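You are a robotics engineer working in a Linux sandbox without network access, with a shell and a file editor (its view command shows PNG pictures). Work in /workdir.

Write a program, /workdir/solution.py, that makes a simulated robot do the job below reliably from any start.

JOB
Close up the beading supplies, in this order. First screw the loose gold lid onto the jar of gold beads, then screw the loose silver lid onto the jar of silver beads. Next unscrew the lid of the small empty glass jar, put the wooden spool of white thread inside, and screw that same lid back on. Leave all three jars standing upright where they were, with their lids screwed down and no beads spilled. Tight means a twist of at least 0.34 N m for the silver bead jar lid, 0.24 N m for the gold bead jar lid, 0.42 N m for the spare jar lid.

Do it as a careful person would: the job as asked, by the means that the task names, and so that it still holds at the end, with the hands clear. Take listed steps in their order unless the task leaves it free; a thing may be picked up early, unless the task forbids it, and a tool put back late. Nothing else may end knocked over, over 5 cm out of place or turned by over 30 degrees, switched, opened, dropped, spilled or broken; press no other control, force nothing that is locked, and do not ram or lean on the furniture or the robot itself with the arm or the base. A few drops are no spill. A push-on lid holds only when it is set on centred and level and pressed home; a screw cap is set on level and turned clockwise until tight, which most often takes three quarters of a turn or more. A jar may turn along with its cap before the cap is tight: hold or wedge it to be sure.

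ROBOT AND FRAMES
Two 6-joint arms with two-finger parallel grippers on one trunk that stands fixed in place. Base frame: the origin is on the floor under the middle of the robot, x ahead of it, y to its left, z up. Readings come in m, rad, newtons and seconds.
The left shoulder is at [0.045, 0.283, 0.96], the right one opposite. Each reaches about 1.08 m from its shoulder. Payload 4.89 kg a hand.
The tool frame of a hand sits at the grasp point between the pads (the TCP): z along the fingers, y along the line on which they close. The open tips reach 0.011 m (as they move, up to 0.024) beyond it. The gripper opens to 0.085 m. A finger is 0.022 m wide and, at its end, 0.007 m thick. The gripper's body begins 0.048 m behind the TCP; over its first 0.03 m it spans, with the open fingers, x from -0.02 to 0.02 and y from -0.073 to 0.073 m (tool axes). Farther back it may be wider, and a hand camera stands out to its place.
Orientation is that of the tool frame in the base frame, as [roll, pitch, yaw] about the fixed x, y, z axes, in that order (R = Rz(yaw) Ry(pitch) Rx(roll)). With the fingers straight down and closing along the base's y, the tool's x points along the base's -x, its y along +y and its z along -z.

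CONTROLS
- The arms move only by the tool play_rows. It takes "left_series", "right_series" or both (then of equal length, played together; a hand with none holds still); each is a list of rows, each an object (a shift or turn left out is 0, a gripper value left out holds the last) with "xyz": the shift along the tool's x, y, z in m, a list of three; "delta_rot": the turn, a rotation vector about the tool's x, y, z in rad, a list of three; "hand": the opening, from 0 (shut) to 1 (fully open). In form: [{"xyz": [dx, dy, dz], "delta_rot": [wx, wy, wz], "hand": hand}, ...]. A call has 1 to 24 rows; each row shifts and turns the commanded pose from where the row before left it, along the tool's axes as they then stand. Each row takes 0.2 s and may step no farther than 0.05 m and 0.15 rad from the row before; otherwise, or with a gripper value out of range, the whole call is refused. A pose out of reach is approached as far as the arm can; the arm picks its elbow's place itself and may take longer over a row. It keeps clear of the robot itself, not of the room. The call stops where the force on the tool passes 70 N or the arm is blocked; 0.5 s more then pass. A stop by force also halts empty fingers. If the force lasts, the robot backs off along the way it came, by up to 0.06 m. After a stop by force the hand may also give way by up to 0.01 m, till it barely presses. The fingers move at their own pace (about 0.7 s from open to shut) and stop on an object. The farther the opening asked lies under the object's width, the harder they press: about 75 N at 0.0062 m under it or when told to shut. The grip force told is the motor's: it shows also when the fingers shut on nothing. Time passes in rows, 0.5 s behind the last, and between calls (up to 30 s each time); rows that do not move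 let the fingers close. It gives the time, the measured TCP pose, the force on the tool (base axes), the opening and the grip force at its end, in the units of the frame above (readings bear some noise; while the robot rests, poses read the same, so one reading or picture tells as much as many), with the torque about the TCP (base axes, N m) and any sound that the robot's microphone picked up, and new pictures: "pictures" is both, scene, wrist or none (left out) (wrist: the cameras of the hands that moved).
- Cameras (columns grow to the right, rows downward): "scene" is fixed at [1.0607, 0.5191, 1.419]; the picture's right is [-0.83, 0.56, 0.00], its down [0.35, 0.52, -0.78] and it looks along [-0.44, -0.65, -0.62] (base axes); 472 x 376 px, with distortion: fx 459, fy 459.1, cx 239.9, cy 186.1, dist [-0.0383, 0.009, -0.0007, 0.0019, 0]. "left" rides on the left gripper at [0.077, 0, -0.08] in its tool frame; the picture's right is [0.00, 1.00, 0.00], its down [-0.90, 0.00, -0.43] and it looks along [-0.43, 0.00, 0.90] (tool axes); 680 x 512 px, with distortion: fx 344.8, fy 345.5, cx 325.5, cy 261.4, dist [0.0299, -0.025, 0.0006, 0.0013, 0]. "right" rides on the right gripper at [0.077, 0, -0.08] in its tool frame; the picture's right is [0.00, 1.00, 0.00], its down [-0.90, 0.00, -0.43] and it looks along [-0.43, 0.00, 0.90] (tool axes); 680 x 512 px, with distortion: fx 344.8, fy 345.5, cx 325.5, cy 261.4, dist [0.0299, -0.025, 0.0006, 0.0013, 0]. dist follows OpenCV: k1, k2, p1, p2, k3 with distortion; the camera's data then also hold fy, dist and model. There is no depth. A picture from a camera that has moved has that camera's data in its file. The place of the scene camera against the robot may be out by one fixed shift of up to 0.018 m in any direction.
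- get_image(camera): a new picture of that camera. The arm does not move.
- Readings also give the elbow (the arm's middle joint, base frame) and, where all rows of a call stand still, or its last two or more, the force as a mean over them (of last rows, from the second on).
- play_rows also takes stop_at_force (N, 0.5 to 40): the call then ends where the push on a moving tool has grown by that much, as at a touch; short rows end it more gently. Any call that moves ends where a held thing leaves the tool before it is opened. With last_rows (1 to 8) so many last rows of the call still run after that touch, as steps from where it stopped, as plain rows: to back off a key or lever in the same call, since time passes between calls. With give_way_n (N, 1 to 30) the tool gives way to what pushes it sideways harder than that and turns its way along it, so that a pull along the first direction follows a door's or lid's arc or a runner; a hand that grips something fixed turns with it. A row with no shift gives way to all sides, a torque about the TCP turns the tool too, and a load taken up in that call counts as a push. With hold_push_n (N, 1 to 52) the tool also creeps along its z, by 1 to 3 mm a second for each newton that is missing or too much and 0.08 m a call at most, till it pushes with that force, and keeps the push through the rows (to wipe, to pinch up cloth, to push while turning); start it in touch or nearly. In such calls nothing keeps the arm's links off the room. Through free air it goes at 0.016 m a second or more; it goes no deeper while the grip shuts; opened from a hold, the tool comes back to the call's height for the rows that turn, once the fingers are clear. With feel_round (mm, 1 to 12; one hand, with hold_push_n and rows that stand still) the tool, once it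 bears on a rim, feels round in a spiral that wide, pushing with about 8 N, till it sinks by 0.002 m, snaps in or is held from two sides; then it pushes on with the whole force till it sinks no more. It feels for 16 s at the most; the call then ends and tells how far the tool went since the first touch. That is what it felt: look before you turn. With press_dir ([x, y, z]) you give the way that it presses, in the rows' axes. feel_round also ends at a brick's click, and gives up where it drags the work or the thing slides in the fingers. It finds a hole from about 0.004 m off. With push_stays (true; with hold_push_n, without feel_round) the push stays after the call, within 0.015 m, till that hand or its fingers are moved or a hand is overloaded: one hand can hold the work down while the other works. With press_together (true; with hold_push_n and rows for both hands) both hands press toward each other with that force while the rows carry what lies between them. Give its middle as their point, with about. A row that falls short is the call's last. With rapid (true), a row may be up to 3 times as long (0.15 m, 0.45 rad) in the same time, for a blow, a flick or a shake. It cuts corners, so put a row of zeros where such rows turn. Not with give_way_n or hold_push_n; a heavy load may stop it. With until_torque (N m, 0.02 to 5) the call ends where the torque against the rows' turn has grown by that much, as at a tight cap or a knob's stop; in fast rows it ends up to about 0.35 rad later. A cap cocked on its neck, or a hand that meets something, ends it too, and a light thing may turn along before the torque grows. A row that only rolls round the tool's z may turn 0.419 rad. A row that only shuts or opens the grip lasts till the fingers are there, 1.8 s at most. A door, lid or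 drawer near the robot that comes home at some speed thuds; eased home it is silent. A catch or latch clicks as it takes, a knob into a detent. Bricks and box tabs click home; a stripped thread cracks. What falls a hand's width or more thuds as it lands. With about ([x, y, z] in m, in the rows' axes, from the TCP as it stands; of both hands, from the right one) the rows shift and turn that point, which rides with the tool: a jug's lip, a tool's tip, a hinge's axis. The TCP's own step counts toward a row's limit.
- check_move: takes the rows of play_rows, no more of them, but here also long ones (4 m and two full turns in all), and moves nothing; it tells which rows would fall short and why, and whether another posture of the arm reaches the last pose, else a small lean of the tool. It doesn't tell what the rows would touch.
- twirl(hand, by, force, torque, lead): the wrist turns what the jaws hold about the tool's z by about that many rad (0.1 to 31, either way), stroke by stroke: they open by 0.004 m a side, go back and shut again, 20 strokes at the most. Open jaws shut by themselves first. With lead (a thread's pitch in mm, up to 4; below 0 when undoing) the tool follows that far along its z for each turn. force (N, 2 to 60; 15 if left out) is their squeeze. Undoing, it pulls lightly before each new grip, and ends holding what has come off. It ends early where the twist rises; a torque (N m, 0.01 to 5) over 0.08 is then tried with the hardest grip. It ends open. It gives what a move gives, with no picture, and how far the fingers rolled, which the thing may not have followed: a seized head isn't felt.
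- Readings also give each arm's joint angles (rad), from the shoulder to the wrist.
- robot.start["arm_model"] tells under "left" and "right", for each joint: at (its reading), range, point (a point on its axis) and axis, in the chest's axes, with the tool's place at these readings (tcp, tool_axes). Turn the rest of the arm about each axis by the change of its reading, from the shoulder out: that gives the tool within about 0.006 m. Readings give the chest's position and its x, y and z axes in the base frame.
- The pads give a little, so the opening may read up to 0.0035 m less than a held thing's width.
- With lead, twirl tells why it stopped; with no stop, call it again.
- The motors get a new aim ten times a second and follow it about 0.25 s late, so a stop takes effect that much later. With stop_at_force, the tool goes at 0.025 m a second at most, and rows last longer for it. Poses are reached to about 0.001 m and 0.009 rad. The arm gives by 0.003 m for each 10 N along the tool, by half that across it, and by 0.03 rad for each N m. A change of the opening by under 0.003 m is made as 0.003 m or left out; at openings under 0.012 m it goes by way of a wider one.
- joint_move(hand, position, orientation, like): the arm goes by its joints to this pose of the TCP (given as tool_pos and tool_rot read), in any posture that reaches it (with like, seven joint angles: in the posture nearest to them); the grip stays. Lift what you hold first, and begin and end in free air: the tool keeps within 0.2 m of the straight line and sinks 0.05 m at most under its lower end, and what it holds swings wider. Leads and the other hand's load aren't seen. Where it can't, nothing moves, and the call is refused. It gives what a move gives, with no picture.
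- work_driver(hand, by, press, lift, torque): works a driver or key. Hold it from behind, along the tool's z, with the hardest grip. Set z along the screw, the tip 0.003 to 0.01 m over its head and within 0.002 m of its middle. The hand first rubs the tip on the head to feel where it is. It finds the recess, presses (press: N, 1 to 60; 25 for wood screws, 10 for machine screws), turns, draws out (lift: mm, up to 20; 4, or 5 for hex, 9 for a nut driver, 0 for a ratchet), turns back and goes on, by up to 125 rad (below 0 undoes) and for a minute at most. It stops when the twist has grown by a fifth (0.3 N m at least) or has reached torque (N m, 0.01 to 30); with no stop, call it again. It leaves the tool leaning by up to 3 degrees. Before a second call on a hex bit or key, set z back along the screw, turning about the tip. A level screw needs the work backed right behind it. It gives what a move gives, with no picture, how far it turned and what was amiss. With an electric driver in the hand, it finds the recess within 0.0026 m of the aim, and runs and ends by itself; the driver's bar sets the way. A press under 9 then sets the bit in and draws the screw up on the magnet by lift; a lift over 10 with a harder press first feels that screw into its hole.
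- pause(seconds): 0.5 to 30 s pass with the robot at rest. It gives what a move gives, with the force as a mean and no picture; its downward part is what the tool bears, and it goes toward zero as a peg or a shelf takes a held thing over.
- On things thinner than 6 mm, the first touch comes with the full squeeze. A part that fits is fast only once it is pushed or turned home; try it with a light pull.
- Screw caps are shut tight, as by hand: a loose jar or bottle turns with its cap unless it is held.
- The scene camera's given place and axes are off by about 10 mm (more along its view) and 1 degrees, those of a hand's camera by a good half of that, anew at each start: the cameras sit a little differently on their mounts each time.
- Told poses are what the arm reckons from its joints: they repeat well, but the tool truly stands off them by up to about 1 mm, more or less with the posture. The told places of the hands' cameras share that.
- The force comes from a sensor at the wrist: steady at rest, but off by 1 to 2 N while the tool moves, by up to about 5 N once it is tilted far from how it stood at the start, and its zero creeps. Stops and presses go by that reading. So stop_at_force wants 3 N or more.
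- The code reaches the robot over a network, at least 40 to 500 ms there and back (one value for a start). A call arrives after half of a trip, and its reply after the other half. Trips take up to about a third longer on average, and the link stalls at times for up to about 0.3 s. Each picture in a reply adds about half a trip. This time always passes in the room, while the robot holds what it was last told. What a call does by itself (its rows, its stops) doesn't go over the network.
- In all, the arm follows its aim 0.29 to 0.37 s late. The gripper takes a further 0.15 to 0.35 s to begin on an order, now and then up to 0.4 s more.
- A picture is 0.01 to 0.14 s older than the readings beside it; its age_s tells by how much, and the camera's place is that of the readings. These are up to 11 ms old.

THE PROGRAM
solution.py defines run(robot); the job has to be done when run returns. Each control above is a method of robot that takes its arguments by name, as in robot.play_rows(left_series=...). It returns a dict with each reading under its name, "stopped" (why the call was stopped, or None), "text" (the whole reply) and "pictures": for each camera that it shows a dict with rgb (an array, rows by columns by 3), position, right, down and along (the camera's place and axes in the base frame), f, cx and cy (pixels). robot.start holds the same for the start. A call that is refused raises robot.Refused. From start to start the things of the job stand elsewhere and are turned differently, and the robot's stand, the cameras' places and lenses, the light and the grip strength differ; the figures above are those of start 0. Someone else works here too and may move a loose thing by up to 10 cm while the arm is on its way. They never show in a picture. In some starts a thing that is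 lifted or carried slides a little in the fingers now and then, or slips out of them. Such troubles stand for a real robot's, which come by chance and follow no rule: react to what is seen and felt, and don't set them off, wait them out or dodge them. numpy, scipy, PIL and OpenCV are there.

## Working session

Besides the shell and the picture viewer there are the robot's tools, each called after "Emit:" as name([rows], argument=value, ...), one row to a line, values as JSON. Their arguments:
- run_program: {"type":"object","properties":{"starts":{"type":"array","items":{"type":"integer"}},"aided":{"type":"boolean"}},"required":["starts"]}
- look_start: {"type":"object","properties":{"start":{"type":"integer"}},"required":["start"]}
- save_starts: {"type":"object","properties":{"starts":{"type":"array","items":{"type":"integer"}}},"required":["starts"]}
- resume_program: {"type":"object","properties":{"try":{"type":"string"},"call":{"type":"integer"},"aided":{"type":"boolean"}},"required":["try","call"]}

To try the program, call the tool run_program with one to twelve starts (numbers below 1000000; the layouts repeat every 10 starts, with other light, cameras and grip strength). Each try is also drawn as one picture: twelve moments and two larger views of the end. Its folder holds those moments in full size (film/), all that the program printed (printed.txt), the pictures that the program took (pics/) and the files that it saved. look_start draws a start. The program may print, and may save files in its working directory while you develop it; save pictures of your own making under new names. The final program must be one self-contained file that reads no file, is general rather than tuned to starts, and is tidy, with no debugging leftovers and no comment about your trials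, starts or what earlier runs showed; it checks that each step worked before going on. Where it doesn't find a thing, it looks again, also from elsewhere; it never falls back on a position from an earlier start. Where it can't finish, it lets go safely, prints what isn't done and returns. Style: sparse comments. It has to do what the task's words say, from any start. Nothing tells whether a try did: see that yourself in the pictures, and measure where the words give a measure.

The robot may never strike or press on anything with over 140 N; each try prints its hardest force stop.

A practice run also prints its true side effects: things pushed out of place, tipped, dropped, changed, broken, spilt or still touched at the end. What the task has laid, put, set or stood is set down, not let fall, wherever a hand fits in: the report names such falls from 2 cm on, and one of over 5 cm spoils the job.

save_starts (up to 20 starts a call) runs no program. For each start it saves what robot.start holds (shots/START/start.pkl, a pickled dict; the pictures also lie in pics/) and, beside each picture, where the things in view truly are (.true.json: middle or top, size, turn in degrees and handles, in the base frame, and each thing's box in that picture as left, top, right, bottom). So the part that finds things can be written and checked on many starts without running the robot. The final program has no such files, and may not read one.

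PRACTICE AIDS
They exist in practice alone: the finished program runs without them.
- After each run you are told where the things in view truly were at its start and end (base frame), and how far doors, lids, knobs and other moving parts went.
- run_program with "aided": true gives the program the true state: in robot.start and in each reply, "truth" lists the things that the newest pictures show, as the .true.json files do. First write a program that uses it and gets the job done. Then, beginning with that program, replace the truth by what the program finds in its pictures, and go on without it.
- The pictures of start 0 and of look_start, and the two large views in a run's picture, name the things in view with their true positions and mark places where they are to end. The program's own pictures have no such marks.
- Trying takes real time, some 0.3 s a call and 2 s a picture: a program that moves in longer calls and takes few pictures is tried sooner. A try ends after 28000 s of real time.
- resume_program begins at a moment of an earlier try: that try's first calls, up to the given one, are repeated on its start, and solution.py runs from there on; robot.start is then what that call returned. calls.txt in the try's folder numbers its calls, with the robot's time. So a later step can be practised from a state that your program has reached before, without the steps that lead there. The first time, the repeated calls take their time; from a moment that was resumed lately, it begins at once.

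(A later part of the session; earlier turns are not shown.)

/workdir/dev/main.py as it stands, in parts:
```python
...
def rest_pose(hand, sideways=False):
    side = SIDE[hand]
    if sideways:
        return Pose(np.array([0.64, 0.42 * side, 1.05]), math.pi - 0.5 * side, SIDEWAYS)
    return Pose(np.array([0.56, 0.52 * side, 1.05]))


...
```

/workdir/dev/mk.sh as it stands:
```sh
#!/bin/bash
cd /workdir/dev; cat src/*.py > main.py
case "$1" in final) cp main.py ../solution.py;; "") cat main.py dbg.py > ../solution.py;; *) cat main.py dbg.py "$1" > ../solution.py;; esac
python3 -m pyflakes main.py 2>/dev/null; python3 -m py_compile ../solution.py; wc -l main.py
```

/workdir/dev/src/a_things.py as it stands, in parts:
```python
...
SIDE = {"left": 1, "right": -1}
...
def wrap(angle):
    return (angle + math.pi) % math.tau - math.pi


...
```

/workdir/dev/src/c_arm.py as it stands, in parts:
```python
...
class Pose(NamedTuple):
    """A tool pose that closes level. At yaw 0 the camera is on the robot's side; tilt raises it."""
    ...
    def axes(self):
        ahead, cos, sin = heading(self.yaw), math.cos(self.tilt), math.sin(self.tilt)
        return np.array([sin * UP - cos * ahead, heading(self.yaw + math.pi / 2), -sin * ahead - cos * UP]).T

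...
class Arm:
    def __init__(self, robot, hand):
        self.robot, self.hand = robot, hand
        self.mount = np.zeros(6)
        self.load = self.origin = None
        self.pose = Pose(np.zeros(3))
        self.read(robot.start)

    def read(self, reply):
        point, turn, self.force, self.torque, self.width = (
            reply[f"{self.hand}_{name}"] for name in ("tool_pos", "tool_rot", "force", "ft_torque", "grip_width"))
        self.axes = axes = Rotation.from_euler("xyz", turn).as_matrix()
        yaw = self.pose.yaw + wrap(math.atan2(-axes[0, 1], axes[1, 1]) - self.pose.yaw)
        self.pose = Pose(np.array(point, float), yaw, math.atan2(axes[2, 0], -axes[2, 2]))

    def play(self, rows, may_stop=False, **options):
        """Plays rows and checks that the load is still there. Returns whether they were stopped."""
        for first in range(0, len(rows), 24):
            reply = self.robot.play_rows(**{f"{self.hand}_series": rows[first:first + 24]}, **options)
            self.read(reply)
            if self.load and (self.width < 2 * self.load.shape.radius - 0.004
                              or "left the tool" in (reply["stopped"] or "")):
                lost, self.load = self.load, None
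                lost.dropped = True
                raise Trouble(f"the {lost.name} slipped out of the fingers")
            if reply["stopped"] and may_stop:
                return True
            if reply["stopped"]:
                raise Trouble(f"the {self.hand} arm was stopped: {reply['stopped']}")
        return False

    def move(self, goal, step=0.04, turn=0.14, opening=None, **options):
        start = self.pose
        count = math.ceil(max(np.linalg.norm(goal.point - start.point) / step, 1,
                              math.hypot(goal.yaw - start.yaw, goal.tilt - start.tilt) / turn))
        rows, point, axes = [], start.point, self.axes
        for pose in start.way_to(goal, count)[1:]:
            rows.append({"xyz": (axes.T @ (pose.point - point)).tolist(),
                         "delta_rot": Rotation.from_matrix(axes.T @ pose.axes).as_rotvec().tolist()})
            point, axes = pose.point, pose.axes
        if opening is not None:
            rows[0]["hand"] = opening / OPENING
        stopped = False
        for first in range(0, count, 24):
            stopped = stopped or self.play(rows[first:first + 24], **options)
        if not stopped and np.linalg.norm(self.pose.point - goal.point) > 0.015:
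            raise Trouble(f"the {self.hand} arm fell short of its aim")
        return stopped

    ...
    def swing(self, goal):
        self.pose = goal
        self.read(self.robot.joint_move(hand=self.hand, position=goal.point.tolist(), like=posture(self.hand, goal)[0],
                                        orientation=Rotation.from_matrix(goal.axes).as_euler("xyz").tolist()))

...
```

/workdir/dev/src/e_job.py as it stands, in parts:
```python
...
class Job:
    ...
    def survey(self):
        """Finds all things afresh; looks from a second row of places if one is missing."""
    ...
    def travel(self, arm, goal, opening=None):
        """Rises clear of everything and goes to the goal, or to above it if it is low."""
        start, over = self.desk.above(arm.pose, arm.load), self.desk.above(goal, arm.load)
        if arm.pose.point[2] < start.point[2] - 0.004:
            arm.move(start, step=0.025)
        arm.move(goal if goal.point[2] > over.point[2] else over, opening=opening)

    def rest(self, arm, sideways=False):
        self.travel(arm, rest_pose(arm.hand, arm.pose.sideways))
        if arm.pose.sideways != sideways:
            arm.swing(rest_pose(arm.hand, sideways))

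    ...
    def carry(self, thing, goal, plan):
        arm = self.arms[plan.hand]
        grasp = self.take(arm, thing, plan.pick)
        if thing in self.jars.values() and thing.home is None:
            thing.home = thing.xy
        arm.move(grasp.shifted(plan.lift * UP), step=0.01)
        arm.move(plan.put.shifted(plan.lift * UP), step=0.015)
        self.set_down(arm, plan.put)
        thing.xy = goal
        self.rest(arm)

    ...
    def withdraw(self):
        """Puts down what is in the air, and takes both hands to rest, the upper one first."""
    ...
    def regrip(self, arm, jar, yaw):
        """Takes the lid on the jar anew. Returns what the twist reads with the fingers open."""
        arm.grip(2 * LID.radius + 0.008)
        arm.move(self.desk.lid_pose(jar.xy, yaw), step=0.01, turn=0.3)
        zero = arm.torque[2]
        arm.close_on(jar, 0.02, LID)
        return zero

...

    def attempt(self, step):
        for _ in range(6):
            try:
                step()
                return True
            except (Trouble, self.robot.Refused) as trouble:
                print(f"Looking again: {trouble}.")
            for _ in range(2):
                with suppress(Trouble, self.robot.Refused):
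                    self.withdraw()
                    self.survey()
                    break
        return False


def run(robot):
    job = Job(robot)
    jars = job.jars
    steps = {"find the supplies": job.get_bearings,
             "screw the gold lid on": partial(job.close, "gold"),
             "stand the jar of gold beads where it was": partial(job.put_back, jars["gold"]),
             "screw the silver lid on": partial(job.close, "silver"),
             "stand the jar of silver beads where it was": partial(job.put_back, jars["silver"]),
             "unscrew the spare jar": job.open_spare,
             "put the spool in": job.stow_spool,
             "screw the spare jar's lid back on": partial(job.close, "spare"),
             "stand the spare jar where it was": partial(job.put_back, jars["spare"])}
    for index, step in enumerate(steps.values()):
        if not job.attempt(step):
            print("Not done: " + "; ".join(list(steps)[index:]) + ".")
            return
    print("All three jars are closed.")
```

Emit:
run_program(starts=[0], aided=true)

```text
start 0: the program ran to its end; ended at 488 s after 267 calls; force stops 3, the hardest at 105 N; side effects: spare jar was pushed out of place; spare jar is still touched; picture: runs/008_start0/film.png
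truly, at the start (base frame, m): gold bead jar middle [0.706, -0.158, 0.791], turned 86.0 degrees; silver bead jar middle [0.887, -0.289, 0.791], turned -68.0 degrees; spare jar middle [0.8, 0.218, 0.791], turned -90.0 degrees; thread spool middle [0.72, 0.099, 0.771], turned 18.0 degrees; spare jar lid middle [0.8, 0.218, 0.829], turned -90.0 degrees; glue stick middle [0.77, 0.338, 0.798], turned -90.0 degrees; silver bead jar lid middle [0.75, -0.282, 0.757], turned -90.0 degrees; gold bead jar lid middle [0.75, -0.082, 0.757], turned -90.0 degrees
truly, at the end (base frame, m): gold bead jar middle [0.705, -0.157, 0.791], turned 86.0 degrees; silver bead jar middle [0.887, -0.289, 0.791], turned -66.0 degrees; spare jar middle [0.767, 0.158, 0.938], turned -85.0 degrees; thread spool middle [0.72, 0.099, 0.771], turned 18.0 degrees; spare jar lid middle [0.767, 0.159, 0.976], turned -85.0 degrees; glue stick middle [0.77, 0.338, 0.798], turned -90.0 degrees; journal card middle [1.035, 0.129, 0.766], turned 114.0 degrees; red album page middle [1.044, 0.113, 0.766], turned to 180.5 degrees (shut 0.0, open 180.0); album cover middle [1.042, 0.113, 0.756], turned to 180.5 degrees (shut 0.0, open 180.0); gold bead jar lid middle [0.705, -0.157, 0.829], turned 6.0 degrees; lace tag middle [1.117, -0.022, 0.785], turned -44.0 degrees; striped album page middle [1.11, -0.033, 0.782], turned to -0.0 degrees (shut 0.0, open 180.0); olive album page middle [1.107, -0.033, 0.773], turned to -0.0 degrees (shut 0.0, open 180.0); paper bag album middle [1.106, -0.03, 0.767], turned -66.0 degrees; brown album page middle [1.108, -0.033, 0.764], turned to -0.0 degrees (shut 0.0, open 180.0)
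truly, parts that move: red album page turns from 0 (shut) to 180 (open) degrees: 180.5 at the start, 180.5 to 180.5 on the way, 180.5 at the end; album cover turns from 0 (shut) to 180 (open) degrees: 180.5 at the start, 180.5 to 180.5 on the way, 180.5 at the end; embosser crank turns from 0 (shut) to 1800 (open) degrees: 0 at the start, 0 to 0 on the way, 0 at the end; embosser pressure plate turns from 0 (shut) to 105 (open) degrees: -0 at the start, -0 to -0 on the way, -0 at the end; embosser bed slides from 0 (shut) to 188 (open) mm: 0 at the start, 0 to 0 on the way, 0 at the end; olive album page turns from 0 (shut) to 180 (open) degrees: -0 at the start, -0 to -0 on the way, -0 at the end; striped album page turns from 0 (shut) to 180 (open) degrees: -0 at the start, -0 to -0 on the way, -0 at the end; brown album page turns from 0 (shut) to 180 (open) degrees: -0 at the start, -0 to -0 on the way, -0 at the end
Looking again: row 1 steps farther than a row can; nothing moved.
Looking again: row 1 steps farther than a row can; nothing moved.
Looking again: the right arm fell short of its aim.
Looking again: the right arm was stopped: stopped in row 3 (right hand): the force on the tool passed its limit at 105 N (the readings are from after the stop) (hand on the other arm); the commanded pose is now the measured one.
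Looking again: the right arm was stopped: stopped in row 3 (right hand): the force on the tool passed its limit at 104 N (the readings are from after the stop) (hand on the other arm); the commanded pose is now the measured one.
Looking again: the right arm was stopped: stopped in row 3 (left hand): the force on the tool passed its limit at 80 N (the readings are from after the stop) (hand on the other arm); the commanded pose is now the measured one.
Not done: unscrew the spare jar; put the spool in; screw the spare jar's lid back on; stand the spare jar where it was.
calls 267 time 487.6
```

```bash
cd /workdir/runs/008_start0; ls | head; sed -n '/^>close/,$p' log.txt | cut -c1-210 | head -75; grep -n -B12 -A3 -m1 "fell short" log.txt | cut -c1-200
```

```text
calls.txt
film
film.png
log.txt
pics
printed.txt
shots.pkl
solution.py
>close ['gold']
>stage ['jar of gold beads', 'gold lid', '']
   left Pose(point=array([ 0.6971, -0.1611,  0.7938]), yaw=np.float64(3.541592653589793), tilt=1.31) -2.0415926535897935 -3.441592653589794 Pose(point=array([ 0.7487, -0.0817,  0.7747]), yaw=np.float64(-1.99999
>hold ['jar of gold beads', '', '']
   #50 98s r play1 [] p=[ 0.5601 -0.5204  1.0502] yaw=-0.01 F=[0.2, -0.1, -0.1] Mz=0.01 w=0.0851  
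   #51 102s r join0 [] p=[ 0.6395 -0.4202  1.0498] yaw=-2.64 F=[-1.5, 0.1, 3.4] Mz=-0.09 w=0.0851  
>take ['right', 'jar of gold beads', '']
   #52 104s r play8 [] p=[ 0.6711 -0.1732  0.8981] yaw=-2.74 F=[-2.1, 0.1, 3.0] Mz=-0.09 w=0.0723  
>sight ['right', 'jar of gold beads']
   #53 image 20 right
   [ 0.7046 -0.1577] [('gold bead jar', ([0.706, -0.158, 0.791], 86.0, 0))]
   #54 106s r play4 [7] p=[ 0.6694 -0.1725  0.863 ] yaw=-2.74 F=[-1.2, 0.0, 3.3] Mz=-0.03 w=0.0723  
>sight ['right', 'jar of gold beads']
   #55 image 21 right
   [ 0.7049 -0.1582] [('gold bead jar', ([0.706, -0.158, 0.791], 86.0, 0))]
   #56 110s r play7 [7] p=[ 0.6697 -0.1733  0.7936] yaw=-2.74 F=[-1.8, 0.1, 3.3] Mz=-0.07 w=0.0723  
   #57 112s r play3 [7] p=[ 0.6956 -0.1619  0.7934] yaw=-2.74 F=[-2.1, 0.0, 2.8] Mz=-0.1 w=0.0723  
   #58 114s r play1 [] p=[ 0.6955 -0.1619  0.7935] yaw=-2.73 F=[-2.0, -0.1, 3.1] Mz=-0.08 w=0.0535  
   #59 119s l play17 [] p=[ 0.7516 -0.0802  0.8905] yaw=-2.00 F=[-0.1, 0.8, 1.0] Mz=-0.01 w=0.0644  
   #60 120s l play3 [] p=[ 0.7052 -0.1582  0.8917] yaw=-2.04 F=[-0.2, 1.2, 0.6] Mz=-0.02 w=0.0644  
   #61 122s l play2 [7] p=[ 0.7045 -0.1593  0.8767] yaw=-2.04 F=[-0.5, 0.5, 1.6] Mz=0.01 w=0.0644  
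>sight ['left', 'jar of gold beads']
   #62 image 22 left
   [ 0.7047 -0.1573] [('gold bead jar', ([0.706, -0.157, 0.792], 86.0, 0))]
>take ['left', 'gold lid', '']
   #63 124s l play1 [] p=[ 0.7044 -0.159   0.8913] yaw=-2.04 F=[-0.4, 0.7, 0.3] Mz=-0.01 w=0.0644  
   #64 125s l play3 [] p=[ 0.7485 -0.0814  0.8917] yaw=-2.00 F=[0.2, -0.4, 0.3] Mz=0.0 w=0.0644  
>sight ['left', 'gold lid']
   #65 image 23 left
   [ 0.7483 -0.0815] [('gold bead jar lid', ([0.75, -0.082, 0.757], -90.0, 0))]
   #66 130s l play10 [7] p=[ 0.7485 -0.0817  0.8009] yaw=-2.00 F=[-0.1, 0.6, 0.7] Mz=0.0 w=0.0644  
>sight ['left', 'gold lid']
   #67 image 24 left
   [ 0.7486 -0.0818] [('gold bead jar lid', ([0.75, -0.082, 0.757], -90.0, 0))]
   #68 132s l play3 [7] p=[ 0.7482 -0.0816  0.7746] yaw=-2.00 F=[-0.2, 0.7, 0.7] Mz=0.0 w=0.0644  
   #69 133s l play1 [] p=[ 0.7482 -0.0817  0.7747] yaw=-2.00 F=[-0.3, 0.8, 0.9] Mz=0.0 w=0.0449  
>start_thread ['left', 'jar of gold beads', 'gold lid', '', '']
   #70 135s l play5 [] p=[ 0.7487 -0.0821  0.8941] yaw=-2.00 F=[0.4, -0.4, 0.3] Mz=-0.02 w=0.0449  
   #71 136s l play3 [] p=[ 0.7047 -0.1569  0.8949] yaw=-2.04 F=[0.1, 0.7, 0.2] Mz=0.0 w=0.0449  
   #72 138s l play3 [7] p=[ 0.7047 -0.1575  0.8694] yaw=-2.04 F=[-0.3, 0.1, 1.9] Mz=-0.02 w=0.0449  
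   #73 141s l play13 [3.5] p=[ 0.7054 -0.1577  0.8491] yaw=-2.04 F=[0.9, -0.6, 0.2] Mz=-0.02 w=0.0449 stopped in row 12 (left hand): the force on the tool changed by as much as was asked; the commanded pose now
   #74 147s l play18 [6, 0.14] p=[ 0.7056 -0.1583  0.8482] yaw=2.84 F=[0.8, 0.2, 5.3] Mz=0.04 w=0.0449  
   #75 149s l play7 [9] p=[ 0.7056 -0.1581  0.8499] yaw=2.83 F=[-1.5, 0.5, 0.1] Mz=-0.02 w=0.0449 stopped in row 7 (left hand): the force on the tool changed by as much as was asked; the commanded pose now lies
   #76 150s l play1 [] p=[ 0.7054 -0.1579  0.8494] yaw=2.83 F=[0.2, -0.2, 2.2] Mz=-0.01 w=0.0449  
>tighten ['left', 'jar of gold beads', '', '']
   #77 151s l play1 [] p=[ 0.7054 -0.158   0.8485] yaw=2.83 F=[0.4, 0.3, 0.7] Mz=-0.01 w=0.0535  
   #78 153s l play5 [] p=[ 0.7047 -0.1575  0.8461] yaw=-2.04 F=[0.0, 0.6, 0.4] Mz=0.0 w=0.0535  
   #79 154s l play1 [] p=[ 0.7048 -0.1576  0.8462] yaw=-2.04 F=[0.9, -0.5, 0.5] Mz=-0.01 w=0.0452  
   #80 160s l play18 [6, 0.14] p=[ 0.7051 -0.1572  0.8446] yaw=2.84 F=[0.0, -0.6, 6.3] Mz=0.04 w=0.0452  
   #81 161s l play1 [] p=[ 0.7042 -0.1569  0.842 ] yaw=2.84 F=[-0.7, 0.7, 0.3] Mz=0.0 w=0.0535  
   #82 163s l play5 [] p=[ 0.7051 -0.1572  0.846 ] yaw=-2.04 F=[-0.6, 1.3, 0.5] Mz=-0.02 w=0.0535  
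   #83 164s l play1 [] p=[ 0.7053 -0.1573  0.8462] yaw=-2.04 F=[0.0, 0.5, 0.7] Mz=-0.01 w=0.0452  
   #84 170s l play18 [6, 0.14] p=[ 0.7051 -0.1577  0.8447] yaw=2.84 F=[1.0, 0.0, 4.7] Mz=0.06 w=0.0452  
   #85 172s l play1 [] p=[ 0.7054 -0.1577  0.8419] yaw=2.84 F=[-0.1, -0.5, 1.1] Mz=0.01 w=0.0541  
   #86 173s l play5 [] p=[ 0.7044 -0.1572  0.8471] yaw=-2.05 F=[-0.5, 0.2, -0.1] Mz=-0.02 w=0.0541  
   #87 175s l play1 [] p=[ 0.7047 -0.1574  0.8474] yaw=-2.05 F=[-0.3, -0.8, 1.1] Mz=-0.01 w=0.0455  
   #88 176s l play18 [6, 0.14] p=[ 0.7053 -0.1573  0.8465] yaw=-2.19 F=[0.7, 0.6, 1.2] Mz=-0.19 w=0.0455 stopped in row 3 (left hand): the torque grew by the amount asked; the commanded pose is now the measured
   #89 177s l play3 [] p=[ 0.7053 -0.1575  0.8463] yaw=-2.21 F=[0.1, 0.5, 0.3] Mz=0.2 w=0.0455  
   #90 179s l play3 [] p=[ 0.7053 -0.1575  0.8462] yaw=-2.25 F=[-0.4, 1.1, 1.1] Mz=0.24 w=0.0455  
   #91 180s l play3 [] p=[ 0.7053 -0.1575  0.8462] yaw=-2.29 F=[-1.0, 1.3, 0.6] Mz=0.26 w=0.0455  
   #92 181s l play3 [] p=[ 0.7053 -0.1575  0.8462] yaw=-2.32 F=[-0.4, 0.7, 0.4] Mz=0.29 w=0.0455  
   #93 183s l play3 [] p=[ 0.7054 -0.1575  0.8461] yaw=-2.36 F=[-0.5, -0.3, 0.6] Mz=0.34 w=0.0455  
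   #94 184s l play3 [] p=[ 0.7054 -0.1576  0.8461] yaw=-2.40 F=[-0.2, 0.6, 0.4] Mz=0.37 w=0.0455  
   #95 185s l play3 [] p=[ 0.7054 -0.1576  0.8461] yaw=-2.45 F=[0.1, 1.3, 0.4] Mz=0.42 w=0.0455  
   turned 4.3610259633519375
>let_go ['', '']
   #96 186s l play1 [] p=[ 0.7054 -0.1576  0.8461] yaw=-2.45 F=[0.5, 0.9, 0.8] Mz=-0.01 w=0.062  
   #97 188s l play2 [] p=[ 0.7051 -0.1576  0.8918] yaw=-2.45 F=[0.0, 0.4, 0.0] Mz=-0.01 w=0.062  
   #98 189s l play4 [] p=[ 0.749  -0.0817  0.8928] yaw=-2.00 F=[0.0, -0.2, 1.3] Mz=-0.01 w=0.062  
   #99 193s l play17 [] p=[0.5594 0.5202 1.0505] yaw=-0.00 F=[0.0, 0.2, 0.8] Mz=0.01 w=0.062  
   #100 195s r play1 [] p=[ 0.695  -0.1613  0.7943] yaw=-2.74 F=[-1.6, 0.2, 2.9] Mz=-0.11 w=0.0696  
   #101 196s r play5 [] p=[ 0.6949 -0.1617  0.8995] yaw=-2.74 F=[-1.7, 0.3, 2.8] Mz=-0.13 w=0.0696  
   #102 199s r play8 [] p=[ 0.6402 -0.4202  1.0481] yaw=-2.64 F=[-1.2, 0.3, 2.3] Mz=-0.13 w=0.0696  
   #103 202s r join0 [] p=[ 0.5603 -0.5203  1.0499] yaw=0.00 F=[0.3, 0.2, -0.3] Mz=0.0 w=0.0696  
>put_back ['jar of gold beads']
325-   #235 455s l play24 [] p=[0.8094 0.2057 0.8908] yaw=-1.54 F=[0.6, 0.4, 1.3] Mz=0.0 w=0.064  
326-   #236 457s l play5 [] p=[0.7986 0.2182 0.8905] yaw=-2.24 F=[-0.2, 0.3, 2.2] Mz=0.01 w=0.064  
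327-   #237 459s l play24 [7] p=[0.7982 0.2168 0.8884] yaw=3.13 F=[-0.2, -0.2, 1.5] Mz=0.0 w=0.064  
328-   #238 460s l play21 [7] p=[0.7984 0.2154 0.8886] yaw=3.13 F=[0.0, 0.1, 1.3] Mz=-0.02 w=0.064  
329->sight ['left', 'spare jar']
330-   #239 image 47 left
331-   [0.8001 0.2185] [('spare jar', ([0.8, 0.218, 0.791], -90.0, 0)), ('spare jar lid', ([0.8, 0.218, 0.829], -90.0, 0))]
332-   #240 461s l play1 [] p=[0.7984 0.2155 0.8886] yaw=3.13 F=[-0.2, 0.0, 1.1] Mz=-0.01 w=0.0541  
333-   REFUSED play_rows row 1 steps farther than a row can; nothing moved
334->withdraw []
335-   #242 463s l play1 [] p=[0.7984 0.2155 0.8886] yaw=3.13 F=[0.2, 0.1, 1.3] Mz=-0.01 w=0.07  
336-   #243 464s l play23 [] p=[0.7974 0.2161 0.8887] yaw=3.13 F=[0.3, 0.2, 1.3] Mz=-0.02 w=0.07  
337:!withdraw the left arm fell short of its aim
338->withdraw []
339-   #244 465s l play1 [] p=[0.7974 0.2161 0.8887] yaw=3.13 F=[0.3, 0.2, 1.2] Mz=-0.01 w=0.0848  
340-   #245 466s l play23 [] p=[0.7967 0.2154 0.8896] yaw=3.13 F=[0.0, -0.1, 1.2] Mz=-0.01 w=0.0848  
```

View /workdir/runs/008_start0/film.png

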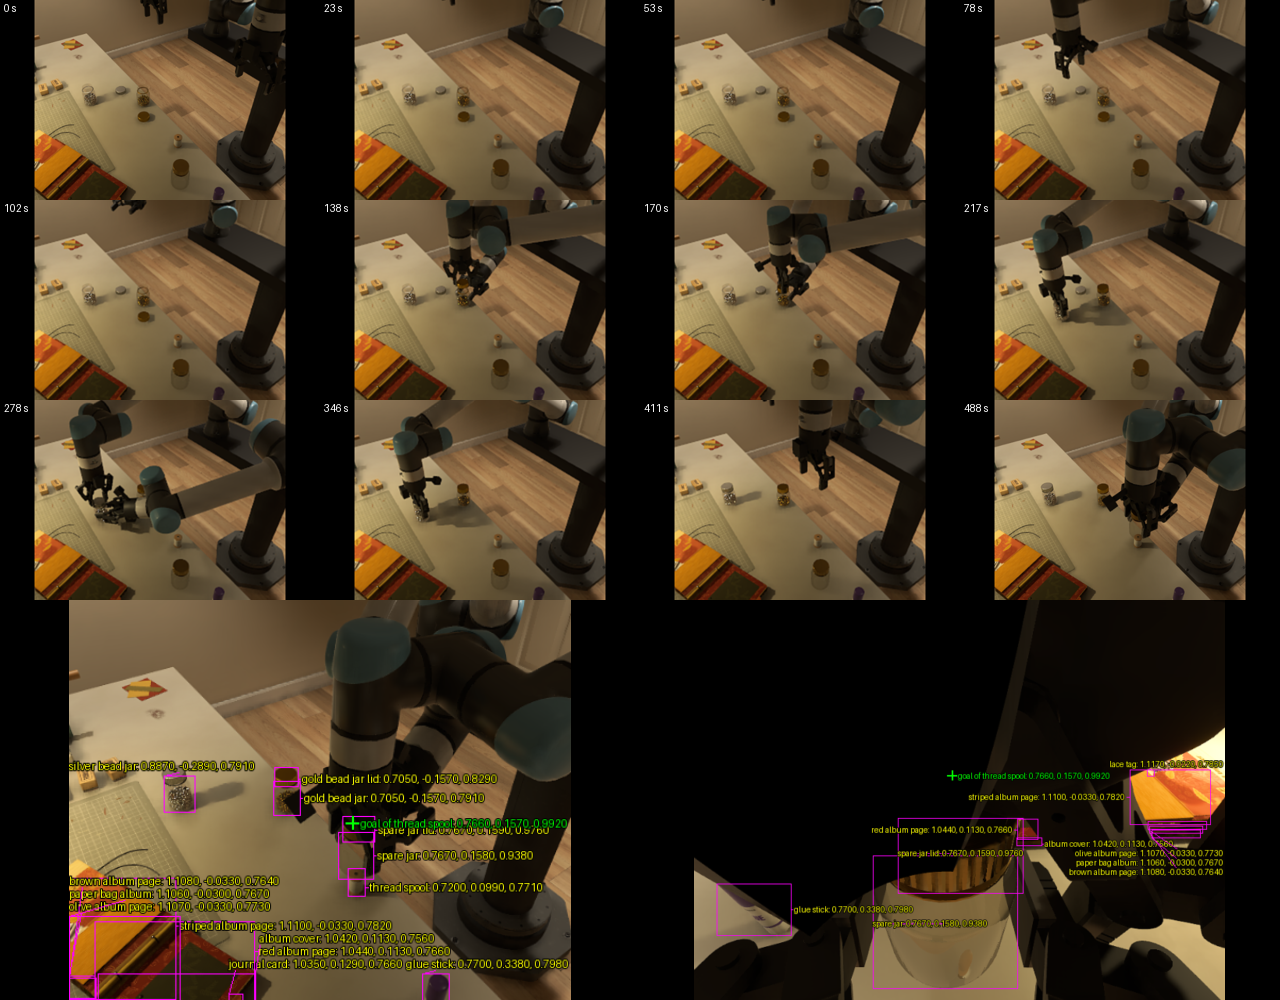

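```bash
cd /workdir/dev; python3 - <<'E'
f='src/c_arm.py'; s=open(f).read()
a=s.index('    def read('); b=s.index('    def play(')
s=s[:a]+'''    def read(self, reply):
        point, turn, angles, self.force, self.torque, self.width = (
            reply[f"{self.hand}_{name}"]
            for name in ("tool_pos", "tool_rot", "joint angles", "force", "ft_torque", "grip_width"))
        self.axes = axes = Rotation.from_euler("xyz", turn).as_matrix()
        self.pose = Pose(np.array(point, float), math.atan2(-axes[0, 1], axes[1, 1]), math.atan2(axes[2, 0], -axes[2, 2]))
        unwound = math.pi if self.pose.sideways else SIDE[self.hand] * (angles[6] - angles[0])
        self.pose = self.pose._replace(yaw=unwound + wrap(self.pose.yaw - unwound))

'''+s[b:]
s=s.replace("        self.pose = Pose(np.zeros(3))\n","").replace("        self.pose = goal\n","")
s=s.replace("def move(self, goal, step=0.04, turn=0.14, opening=None, **options):","def move(self, goal, step=0.04, opening=None, **options):").replace("goal.tilt - start.tilt) / turn))","goal.tilt - start.tilt) / 0.135))")
open(f,'w').write(s)
f='src/e_job.py'; s=open(f).read()
s=s.replace("step=0.01, turn=0.3)","step=0.01)")
a=s.index('    def attempt('); b=s.index('def run(')
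s=s[:a]+'''    def recover(self):
        for _ in range(3):
            with suppress(Trouble, self.robot.Refused):
                self.withdraw()
                self.survey()
                return True
        return False

    def attempt(self, step):
        for _ in range(6):
            try:
                step()
                return True
            except (Trouble, self.robot.Refused) as trouble:
                print(f"Looking again: {trouble}.")
            if not self.recover():
                break
        return False


'''+s[b:]
s=s.replace('''        self.travel(arm, rest_pose(arm.hand, arm.pose.sideways))
''','''        pose = rest_pose(arm.hand, arm.pose.sideways)
        if np.linalg.norm(arm.pose.point - pose.point) > 0.005:
            self.travel(arm, pose)
''')
open(f,'w').write(s)
E
./mk.sh
```

```text
1015 main.py
```

Emit:
run_program(starts=[0], aided=true)

```text
start 0: the program ran to its end; ended at 625 s after 301 calls; force stops 0; side effects: none; picture: runs/009_start0/film.png
truly, at the start (base frame, m): gold bead jar middle [0.706, -0.158, 0.791], turned 86.0 degrees; silver bead jar middle [0.887, -0.289, 0.791], turned -68.0 degrees; spare jar middle [0.8, 0.218, 0.791], turned -90.0 degrees; thread spool middle [0.72, 0.099, 0.771], turned 18.0 degrees; spare jar lid middle [0.8, 0.218, 0.829], turned -90.0 degrees; glue stick middle [0.77, 0.338, 0.798], turned -90.0 degrees; silver bead jar lid middle [0.75, -0.282, 0.757], turned -90.0 degrees; gold bead jar lid middle [0.75, -0.082, 0.757], turned -90.0 degrees
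truly, at the end (base frame, m): gold bead jar middle [0.706, -0.157, 0.791], turned 87.0 degrees; silver bead jar middle [0.887, -0.288, 0.791], turned -68.0 degrees; spare jar middle [0.8, 0.218, 0.791], turned -90.0 degrees; thread spool middle [0.8, 0.219, 0.775], turned 23.0 degrees; glue stick middle [0.77, 0.338, 0.798], turned -90.0 degrees; spare jar lid middle [0.8, 0.218, 0.829], turned -46.0 degrees; gold bead jar lid middle [0.706, -0.157, 0.829], turned 6.0 degrees
truly, parts that move: red album page turns from 0 (shut) to 180 (open) degrees: 180.5 at the start, 180.5 to 180.5 on the way, 180.5 at the end; album cover turns from 0 (shut) to 180 (open) degrees: 180.5 at the start, 180.5 to 180.5 on the way, 180.5 at the end; embosser crank turns from 0 (shut) to 1800 (open) degrees: 0 at the start, 0 to 0 on the way, 0 at the end; embosser pressure plate turns from 0 (shut) to 105 (open) degrees: -0 at the start, -0 to -0 on the way, -0 at the end; embosser bed slides from 0 (shut) to 188 (open) mm: 0 at the start, 0 to 0 on the way, 0 at the end; olive album page turns from 0 (shut) to 180 (open) degrees: -0 at the start, -0 to -0 on the way, -0 at the end; striped album page turns from 0 (shut) to 180 (open) degrees: -0 at the start, -0 to -0 on the way, -0 at the end; brown album page turns from 0 (shut) to 180 (open) degrees: -0 at the start, -0 to -0 on the way, -0 at the end
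All three jars are closed.
calls 301 time 624.6
```

```bash
cd /workdir/runs/009_start0; sed -n '/^>open_spare/,$p' log.txt | cut -c1-160 | grep -v -e image -e '^>sight' | head -90
```

```text
>open_spare []
>stage ['spare jar', "spare jar's lid", '']
   left Pose(point=array([0.7901, 0.2157, 0.7937]), yaw=np.float64(3.3415926535897933), tilt=1.31) -2.2415926535897928 -3.0414986177798364 Pose(point=array([0.8
>hold ['spare jar', '', '']
   #183 372s r join0 [] p=[ 0.6411 -0.4199  1.0499] yaw=-2.64 F=[-1.7, 0.5, 2.9] Mz=-0.14 w=0.0696  
>take ['right', 'spare jar', '']
   #184 376s r play17 [] p=[0.7622 0.2095 0.8976] yaw=-2.94 F=[-2.1, 0.4, 2.9] Mz=-0.1 w=0.0723  
   [0.7982 0.2185] [('spare jar', ([0.8, 0.218, 0.791], -90.0, 0)), ('spare jar lid', ([0.8, 0.218, 0.829], -90.0, 0))]
   #186 378s r play4 [7] p=[0.7602 0.2109 0.8652] yaw=-2.94 F=[-2.0, 0.8, 3.6] Mz=-0.13 w=0.0723  
   [0.798  0.2178] [('spare jar', ([0.8, 0.218, 0.791], -90.0, 0)), ('spare jar lid', ([0.8, 0.218, 0.829], -90.0, 0))]
   #188 382s r play8 [7] p=[0.7608 0.2105 0.7941] yaw=-2.94 F=[-1.9, 0.6, 3.5] Mz=-0.11 w=0.0723  
   #189 385s r play3 [7] p=[0.789  0.2152 0.7937] yaw=-2.94 F=[-2.7, 0.7, 2.7] Mz=-0.14 w=0.0723  
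   #190 387s r play1 [] p=[0.788  0.215  0.7939] yaw=-2.95 F=[-2.3, 0.9, 3.0] Mz=-0.12 w=0.0525  
   #191 392s l play23 [] p=[0.8835 0.1674 0.892 ] yaw=-3.00 F=[-0.4, -0.1, 0.9] Mz=0.01 w=0.064  
   #192 394s l play6 [] p=[0.7982 0.2183 0.8914] yaw=-2.24 F=[1.1, 0.2, 0.8] Mz=0.0 w=0.064  
   #193 395s l play2 [7] p=[0.7983 0.2181 0.876 ] yaw=-2.24 F=[-0.3, -0.4, 1.2] Mz=0.0 w=0.064  
   [0.7997 0.2181] [('spare jar', ([0.8, 0.217, 0.792], -91.0, 0)), ('spare jar lid', ([0.8, 0.217, 0.829], -91.0, 0))]
   #195 397s l play1 [] p=[0.7983 0.218  0.8761] yaw=-2.24 F=[-0.3, -0.7, 1.2] Mz=0.0 w=0.0541  
   #196 399s l play6 [] p=[0.7993 0.218  0.846 ] yaw=-3.04 F=[-0.1, 0.6, 1.5] Mz=0.0 w=0.0541  
   #197 400s l play1 [] p=[0.7995 0.2173 0.8464] yaw=-3.04 F=[0.3, -2.3, 2.7] Mz=-0.02 w=0.0452  
   #198 404s l play12 [] p=[0.7995 0.2166 0.8467] yaw=-2.24 F=[0.1, -0.9, 3.8] Mz=-0.05 w=0.0452  
   #199 405s l play1 [] p=[0.7994 0.2181 0.8459] yaw=-2.24 F=[0.4, -0.2, 1.2] Mz=0.0 w=0.0541  
   #200 407s l play6 [] p=[0.7996 0.2178 0.8459] yaw=-3.05 F=[-0.3, 0.1, 1.5] Mz=-0.02 w=0.0541  
   #201 408s l play1 [] p=[0.7997 0.217  0.8463] yaw=-3.05 F=[-0.6, -2.4, 2.2] Mz=-0.03 w=0.0452  
   #202 411s l play12 [] p=[0.7998 0.2172 0.8466] yaw=-2.25 F=[0.2, -4.4, 3.5] Mz=-0.06 w=0.0452  
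   #203 413s l play1 [] p=[0.7998 0.2169 0.8465] yaw=-2.25 F=[-0.2, -0.6, 0.7] Mz=-0.01 w=0.0545  
   #204 415s l play6 [] p=[0.7995 0.2188 0.8449] yaw=-3.04 F=[-0.6, 0.5, 1.1] Mz=0.03 w=0.0545  
   #205 417s l play1 [] p=[0.7994 0.218  0.8461] yaw=-3.04 F=[-1.1, -3.4, 2.2] Mz=0.01 w=0.0452  
   #206 420s l play12 [] p=[0.7997 0.2177 0.8466] yaw=-2.24 F=[1.1, -2.5, 2.1] Mz=-0.02 w=0.0452  
   #207 422s l play1 [] p=[0.7996 0.2167 0.8466] yaw=-2.24 F=[-0.5, 0.7, 1.0] Mz=-0.01 w=0.0535  
   #208 424s l play6 [] p=[0.7998 0.2203 0.845 ] yaw=-3.04 F=[0.1, -0.6, 0.8] Mz=0.01 w=0.0535  
   #209 426s l play1 [] p=[0.7999 0.2185 0.8458] yaw=-3.04 F=[-0.2, -4.4, 2.4] Mz=0.0 w=0.0455  
   #210 429s l play12 [] p=[0.7999 0.2185 0.8463] yaw=-2.24 F=[0.8, -4.3, 3.8] Mz=-0.07 w=0.0455  
   #211 431s l play1 [] p=[0.8003 0.2177 0.8466] yaw=-2.24 F=[-0.3, -0.3, 0.9] Mz=-0.02 w=0.0541  
   #212 433s l play6 [] p=[0.7998 0.2204 0.8446] yaw=-3.04 F=[0.2, -0.1, 0.8] Mz=-0.02 w=0.0541  
   #213 434s l play1 [] p=[0.7996 0.2186 0.8456] yaw=-3.04 F=[-0.3, -4.2, 1.7] Mz=-0.01 w=0.0455  
   #214 437s l play12 [] p=[0.7996 0.2185 0.8461] yaw=-2.25 F=[-0.8, -4.1, 4.3] Mz=-0.05 w=0.0455  
   #215 439s l play1 [] p=[0.7999 0.2176 0.8459] yaw=-2.25 F=[-0.4, -0.6, 0.7] Mz=0.0 w=0.0541  
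   #216 441s l play6 [] p=[0.7992 0.2211 0.8437] yaw=-3.03 F=[-0.1, -0.3, 0.6] Mz=0.0 w=0.0541  
   #217 443s l play1 [] p=[0.7992 0.2188 0.8446] yaw=-3.03 F=[-0.3, -4.7, 2.8] Mz=-0.01 w=0.0449  
   #218 446s l play12 [] p=[0.7992 0.2189 0.8454] yaw=-2.24 F=[-0.3, -5.2, 2.9] Mz=-0.02 w=0.0449  
   #219 448s l play7 [9] p=[0.7995 0.221  0.8573] yaw=-2.24 F=[-0.5, -0.1, 0.9] Mz=-0.02 w=0.0449  
   #220 449s l play2 [] p=[0.7995 0.2211 0.8953] yaw=-2.24 F=[-0.8, -0.3, 1.3] Mz=0.01 w=0.0449  
   #221 451s l play6 [] p=[0.8828 0.1678 0.894 ] yaw=-3.00 F=[0.1, -0.1, 1.4] Mz=-0.02 w=0.0449  
>set_down ['left', '']
   #222 456s l play11 [7] p=[0.8836 0.1673 0.7867] yaw=-3.00 F=[-0.1, -0.1, 1.7] Mz=0.0 w=0.0449  
   #223 459s l play10 [3.5] p=[0.8833 0.1673 0.7718] yaw=-3.00 F=[-0.4, 0.5, 1.7] Mz=0.0 w=0.0449 stopped in row 10 (left hand): the force on the tool changed b
   #224 460s l play1 [] p=[0.8833 0.1674 0.7718] yaw=-3.00 F=[-0.5, 0.5, 1.2] Mz=0.01 w=0.0607  
>let_go ['', '']
   #225 461s l play1 [] p=[0.8834 0.1673 0.7718] yaw=-3.00 F=[-0.5, 0.1, 1.0] Mz=0.0 w=0.0769  
   #226 463s l play5 [] p=[0.8838 0.1681 0.8917] yaw=-3.00 F=[-0.7, 0.1, 1.2] Mz=-0.01 w=0.0769  
   #227 464s l play1 [] p=[0.8838 0.1681 0.8916] yaw=-3.01 F=[-1.0, 0.5, 0.4] Mz=-0.02 w=0.0769  
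   #228 469s l play23 [] p=[0.5584 0.5181 1.0522] yaw=0.00 F=[-0.1, 0.3, 0.8] Mz=-0.03 w=0.0769  
   #229 471s r play1 [] p=[0.7879 0.2151 0.7943] yaw=-2.95 F=[-2.0, 0.7, 2.9] Mz=-0.12 w=0.0683  
   #230 472s r play5 [] p=[0.7875 0.2152 0.8985] yaw=-2.95 F=[-1.9, 1.1, 2.7] Mz=-0.17 w=0.0683  
   #231 477s r play17 [] p=[ 0.64   -0.4205  1.0491] yaw=-2.65 F=[-1.2, 0.4, 2.9] Mz=-0.08 w=0.0683  
   #232 480s r join0 [] p=[ 0.5607 -0.52    1.0498] yaw=-0.01 F=[0.1, -0.1, -0.4] Mz=0.02 w=0.0683  
>stow_spool []
>take ['left', 'spool', '']
   #233 485s l play12 [] p=[0.7196 0.0985 0.8924] yaw=0.00 F=[0.1, 0.8, 0.5] Mz=0.01 w=0.0455  
   [0.7193 0.0988] [('thread spool', ([0.72, 0.099, 0.771], 18.0, 0))]
   #235 489s l play7 [7] p=[0.7195 0.098  0.8298] yaw=-0.00 F=[0.5, 0.9, 1.2] Mz=-0.02 w=0.0455  
   [0.7192 0.0987] [('thread spool', ([0.72, 0.099, 0.771], 18.0, 0))]
   #237 491s l play3 [7] p=[0.7195 0.0978 0.8084] yaw=-0.00 F=[-0.1, -0.8, 1.7] Mz=0.0 w=0.0455  
   #238 493s l play1 [] p=[0.7195 0.0979 0.8086] yaw=-0.00 F=[0.2, -0.5, 1.5] Mz=0.01 w=0.0281  
   #239 495s l play5 [] p=[0.7193 0.0983 0.9263] yaw=-0.00 F=[0.2, -0.2, 0.3] Mz=0.0 w=0.0281  
   #240 496s l play4 [] p=[0.8004 0.2188 0.9265] yaw=-0.00 F=[-1.0, -0.5, 0.6] Mz=0.01 w=0.0281  
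   [0.7992 0.2175] [('spare jar', ([0.8, 0.218, 0.791], -91.0, 0)), ('thread spool', ([0.801, 0.219, 0.889], 18.0, 0))]
   #242 498s l play1 [] p=[0.7989 0.2165 0.9266] yaw=-0.00 F=[-0.6, 0.0, 1.1] Mz=0.01 w=0.0281  
   #243 501s l play7 [7] p=[0.7994 0.2175 0.8579] yaw=-0.00 F=[-0.7, 0.0, 1.7] Mz=0.0 w=0.0281  
   #244 503s l play1 [] p=[0.7993 0.2175 0.858 ] yaw=-0.00 F=[-0.7, 0.2, 2.2] Mz=0.0 w=0.0446  
   #245 504s l play2 [] p=[0.7994 0.2176 0.8916] yaw=-0.00 F=[-0.4, 0.2, 0.6] Mz=-0.01 w=0.0446  
   #246 507s l play11 [] p=[0.5585 0.5193 1.0517] yaw=0.01 F=[0.1, 0.3, 1.0] Mz=-0.01 w=0.0446  
>close ['spare']
>stage ['spare jar', "spare jar's lid", '']
   left Pose(point=array([0.7925, 0.2107, 0.7937]), yaw=np.float64(3.941592653589793), tilt=1.31) -1.6415926535897933 -3.0415926535897935 Pose(point=array([0.88
>hold ['spare jar', '', '']
   #247 511s r join0 [] p=[ 0.6399 -0.4199  1.0501] yaw=-2.64 F=[-1.1, 0.3, 2.6] Mz=-0.08 w=0.0683  
>take ['right', 'spare jar', '']
   #248 515s r play17 [] p=[0.7708 0.1905 0.8993] yaw=-2.34 F=[0.0, -1.0, 1.8] Mz=0.14 w=0.0723  
   [0.7992 0.2168] [('spare jar', ([0.8, 0.217, 0.791], -91.0, 0)), ('thread spool', ([0.8, 0.219, 0.775], 22.0, 0))]
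   #250 518s r play4 [7] p=[0.7726 0.1895 0.8632] yaw=-2.34 F=[-0.3, -0.6, 2.5] Mz=0.09 w=0.0723  
   [0.7995 0.2168] [('spare jar', ([0.8, 0.217, 0.791], -91.0, 0)), ('thread spool', ([0.8, 0.219, 0.775], 22.0, 0))]
   #252 522s r play7 [7] p=[0.7723 0.189  0.7942] yaw=-2.34 F=[-0.3, -0.5, 2.5] Mz=0.07 w=0.0723  
   #253 523s r play3 [7] p=[0.7919 0.2099 0.7931] yaw=-2.34 F=[-0.4, -0.7, 2.1] Mz=0.08 w=0.0723  
   #254 525s r play1 [] p=[0.7928 0.2097 0.793 ] yaw=-2.34 F=[-0.7, -1.0, 2.2] Mz=0.06 w=0.0525  
   #255 530s l play23 [] p=[0.8819 0.1664 0.8884] yaw=-3.00 F=[-0.3, 0.4, 1.4] Mz=-0.01 w=0.0644  
   #256 533s l play11 [] p=[0.7998 0.2178 0.8917] yaw=-1.65 F=[0.6, 0.0, 1.6] Mz=0.0 w=0.0644  
   #257 534s l play2 [7] p=[0.7995 0.2165 0.8758] yaw=-1.64 F=[-0.5, 0.3, 1.5] Mz=0.0 w=0.0644  
   [0.7997 0.2174] [('spare jar', ([0.8, 0.218, 0.792], -91.0, 0)), ('thread spool', ([0.8, 0.22, 0.776], 22.0, 0))]
```

```bash
cd /workdir/runs/009_start0; head -5 calls.txt; ls -la --time-style=full-iso . film | head -30; ls -la --time-style=full-iso pics | awk '{print $7,$9}' | grep png | cut -c1-8,19- | paste - - - - - - ; ls -la --time-style=full-iso ../007_start2*/printed.txt ../008*/printed.txt
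```

```text
1 2.8 s play_rows
2 2.9 s get_image
3 4.6 s play_rows
4 4.7 s get_image
5 7.1 s play_rows
.:
total 20884
drwxr-xr-x  4 agent agent     4096 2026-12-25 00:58:41.391773872 +0000 .
drwxr-xr-x 17 agent agent     4096 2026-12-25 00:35:47.003835594 +0000 ..
-rw-r--r--  1 agent agent     6465 1970-01-01 00:00:00.000000000 +0000 calls.txt
drwxr-xr-x  2 agent agent     4096 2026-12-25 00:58:41.367773873 +0000 film
-rw-r--r--  1 agent agent  1199478 1970-01-01 00:00:00.000000000 +0000 film.png
-rw-r--r--  1 agent agent    34800 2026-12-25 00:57:25.343807072 +0000 log.txt
drwxr-xr-x  2 agent agent     4096 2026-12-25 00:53:56.775923594 +0000 pics
-rw-r--r--  1 agent agent       48 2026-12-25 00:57:25.359777286 +0000 printed.txt
-rw-r--r--  1 agent agent 20062471 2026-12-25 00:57:25.359777286 +0000 shots.pkl
-rw-r--r--  1 agent agent    49458 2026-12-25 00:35:47.009490946 +0000 solution.py

film:
total 2436
drwxr-xr-x 2 agent agent   4096 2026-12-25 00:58:41.367773873 +0000 .
drwxr-xr-x 4 agent agent   4096 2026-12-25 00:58:41.391773872 +0000 ..
-rw-r--r-- 1 agent agent 227391 1970-01-01 00:00:00.000000000 +0000 00_0s.png
-rw-r--r-- 1 agent agent 197688 1970-01-01 00:00:00.000000000 +0000 01_39s.png
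-rw-r--r-- 1 agent agent 199476 1970-01-01 00:00:00.000000000 +0000 02_64s.png
-rw-r--r-- 1 agent agent 198244 1970-01-01 00:00:00.000000000 +0000 03_94s.png
-rw-r--r-- 1 agent agent 197294 1970-01-01 00:00:00.000000000 +0000 04_130s.png
-rw-r--r-- 1 agent agent 198346 1970-01-01 00:00:00.000000000 +0000 05_164s.png
-rw-r--r-- 1 agent agent 205105 1970-01-01 00:00:00.000000000 +0000 06_206s.png
-rw-r--r-- 1 agent agent 206505 1970-01-01 00:00:00.000000000 +0000 07_255s.png
-rw-r--r-- 1 agent agent 210729 1970-01-01 00:00:00.000000000 +0000 08_316s.png
-rw-r--r-- 1 agent agent 193898 1970-01-01 00:00:00.000000000 +0000 09_420s.png
-rw-r--r-- 1 agent agent 203169 1970-01-01 00:00:00.000000000 +0000 10_522s.png
-rw-r--r-- 1 agent agent 219656 1970-01-01 00:00:00.000000000 +0000 11_625s.png
00:00:00 000_left.png	00:00:00 000_right.png	00:00:00 000_scene.png	00:00:00 002_left.png	00:00:00 004_left.png	00:00:00 007_left.png
00:00:00 009_left.png	00:00:00 013_right.png	00:00:00 015_right.png	00:00:00 018_right.png	00:00:00 020_right.png	00:00:00 031_left.png
00:00:00 034_left.png	00:00:00 036_left.png	00:00:00 039_left.png	00:00:00 041_left.png	00:00:00 043_left.png	00:00:00 048_right.png
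00:00:00 050_right.png	00:00:00 053_right.png	00:00:00 055_right.png	00:00:00 058_right.png	00:00:00 060_right.png	00:00:00 066_right.png
00:00:00 068_right.png	00:00:00 077_left.png	00:00:00 080_left.png	00:00:00 083_left.png	00:00:00 128_right.png	00:00:00 130_right.png
00:00:00 144_left.png	00:00:00 146_left.png	00:00:00 154_right.png	00:00:00 158_right.png	00:00:00 160_right.png	00:00:00 205_right.png
00:00:00 207_right.png	00:00:00 221_right.png	00:00:00 223_right.png	00:00:00 230_left.png	00:00:00 274_left.png	00:00:00 276_left.png
00:00:00 282_left.png	00:00:00 290_right.png	00:00:00 292_right.png	00:00:00 300_left.png	00:00:00 303_left.png	00:00:00 305_left.png
-rw-r--r-- 1 agent agent  362 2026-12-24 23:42:40.787978683 +0000 ../007_start21/printed.txt
-rw-r--r-- 1 agent agent  730 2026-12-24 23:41:26.571982016 +0000 ../007_start22/printed.txt
-rw-r--r-- 1 agent agent    0 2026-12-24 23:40:53.307012646 +0000 ../007_start23/printed.txt
-rw-r--r-- 1 agent agent    0 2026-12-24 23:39:58.644542238 +0000 ../007_start24/printed.txt
-rw-r--r-- 1 agent agent    0 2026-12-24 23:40:52.069378098 +0000 ../007_start25/printed.txt
-rw-r--r-- 1 agent agent  622 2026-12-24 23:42:17.031979750 +0000 ../007_start26/printed.txt
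-rw-r--r-- 1 agent agent  347 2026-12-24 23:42:46.987978405 +0000 ../007_start27/printed.txt
-rw-r--r-- 1 agent agent   63 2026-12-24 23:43:03.279977673 +0000 ../007_start28/printed.txt
-rw-r--r-- 1 agent agent 1010 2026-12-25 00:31:58.035845876 +0000 ../008_start0/printed.txt
```

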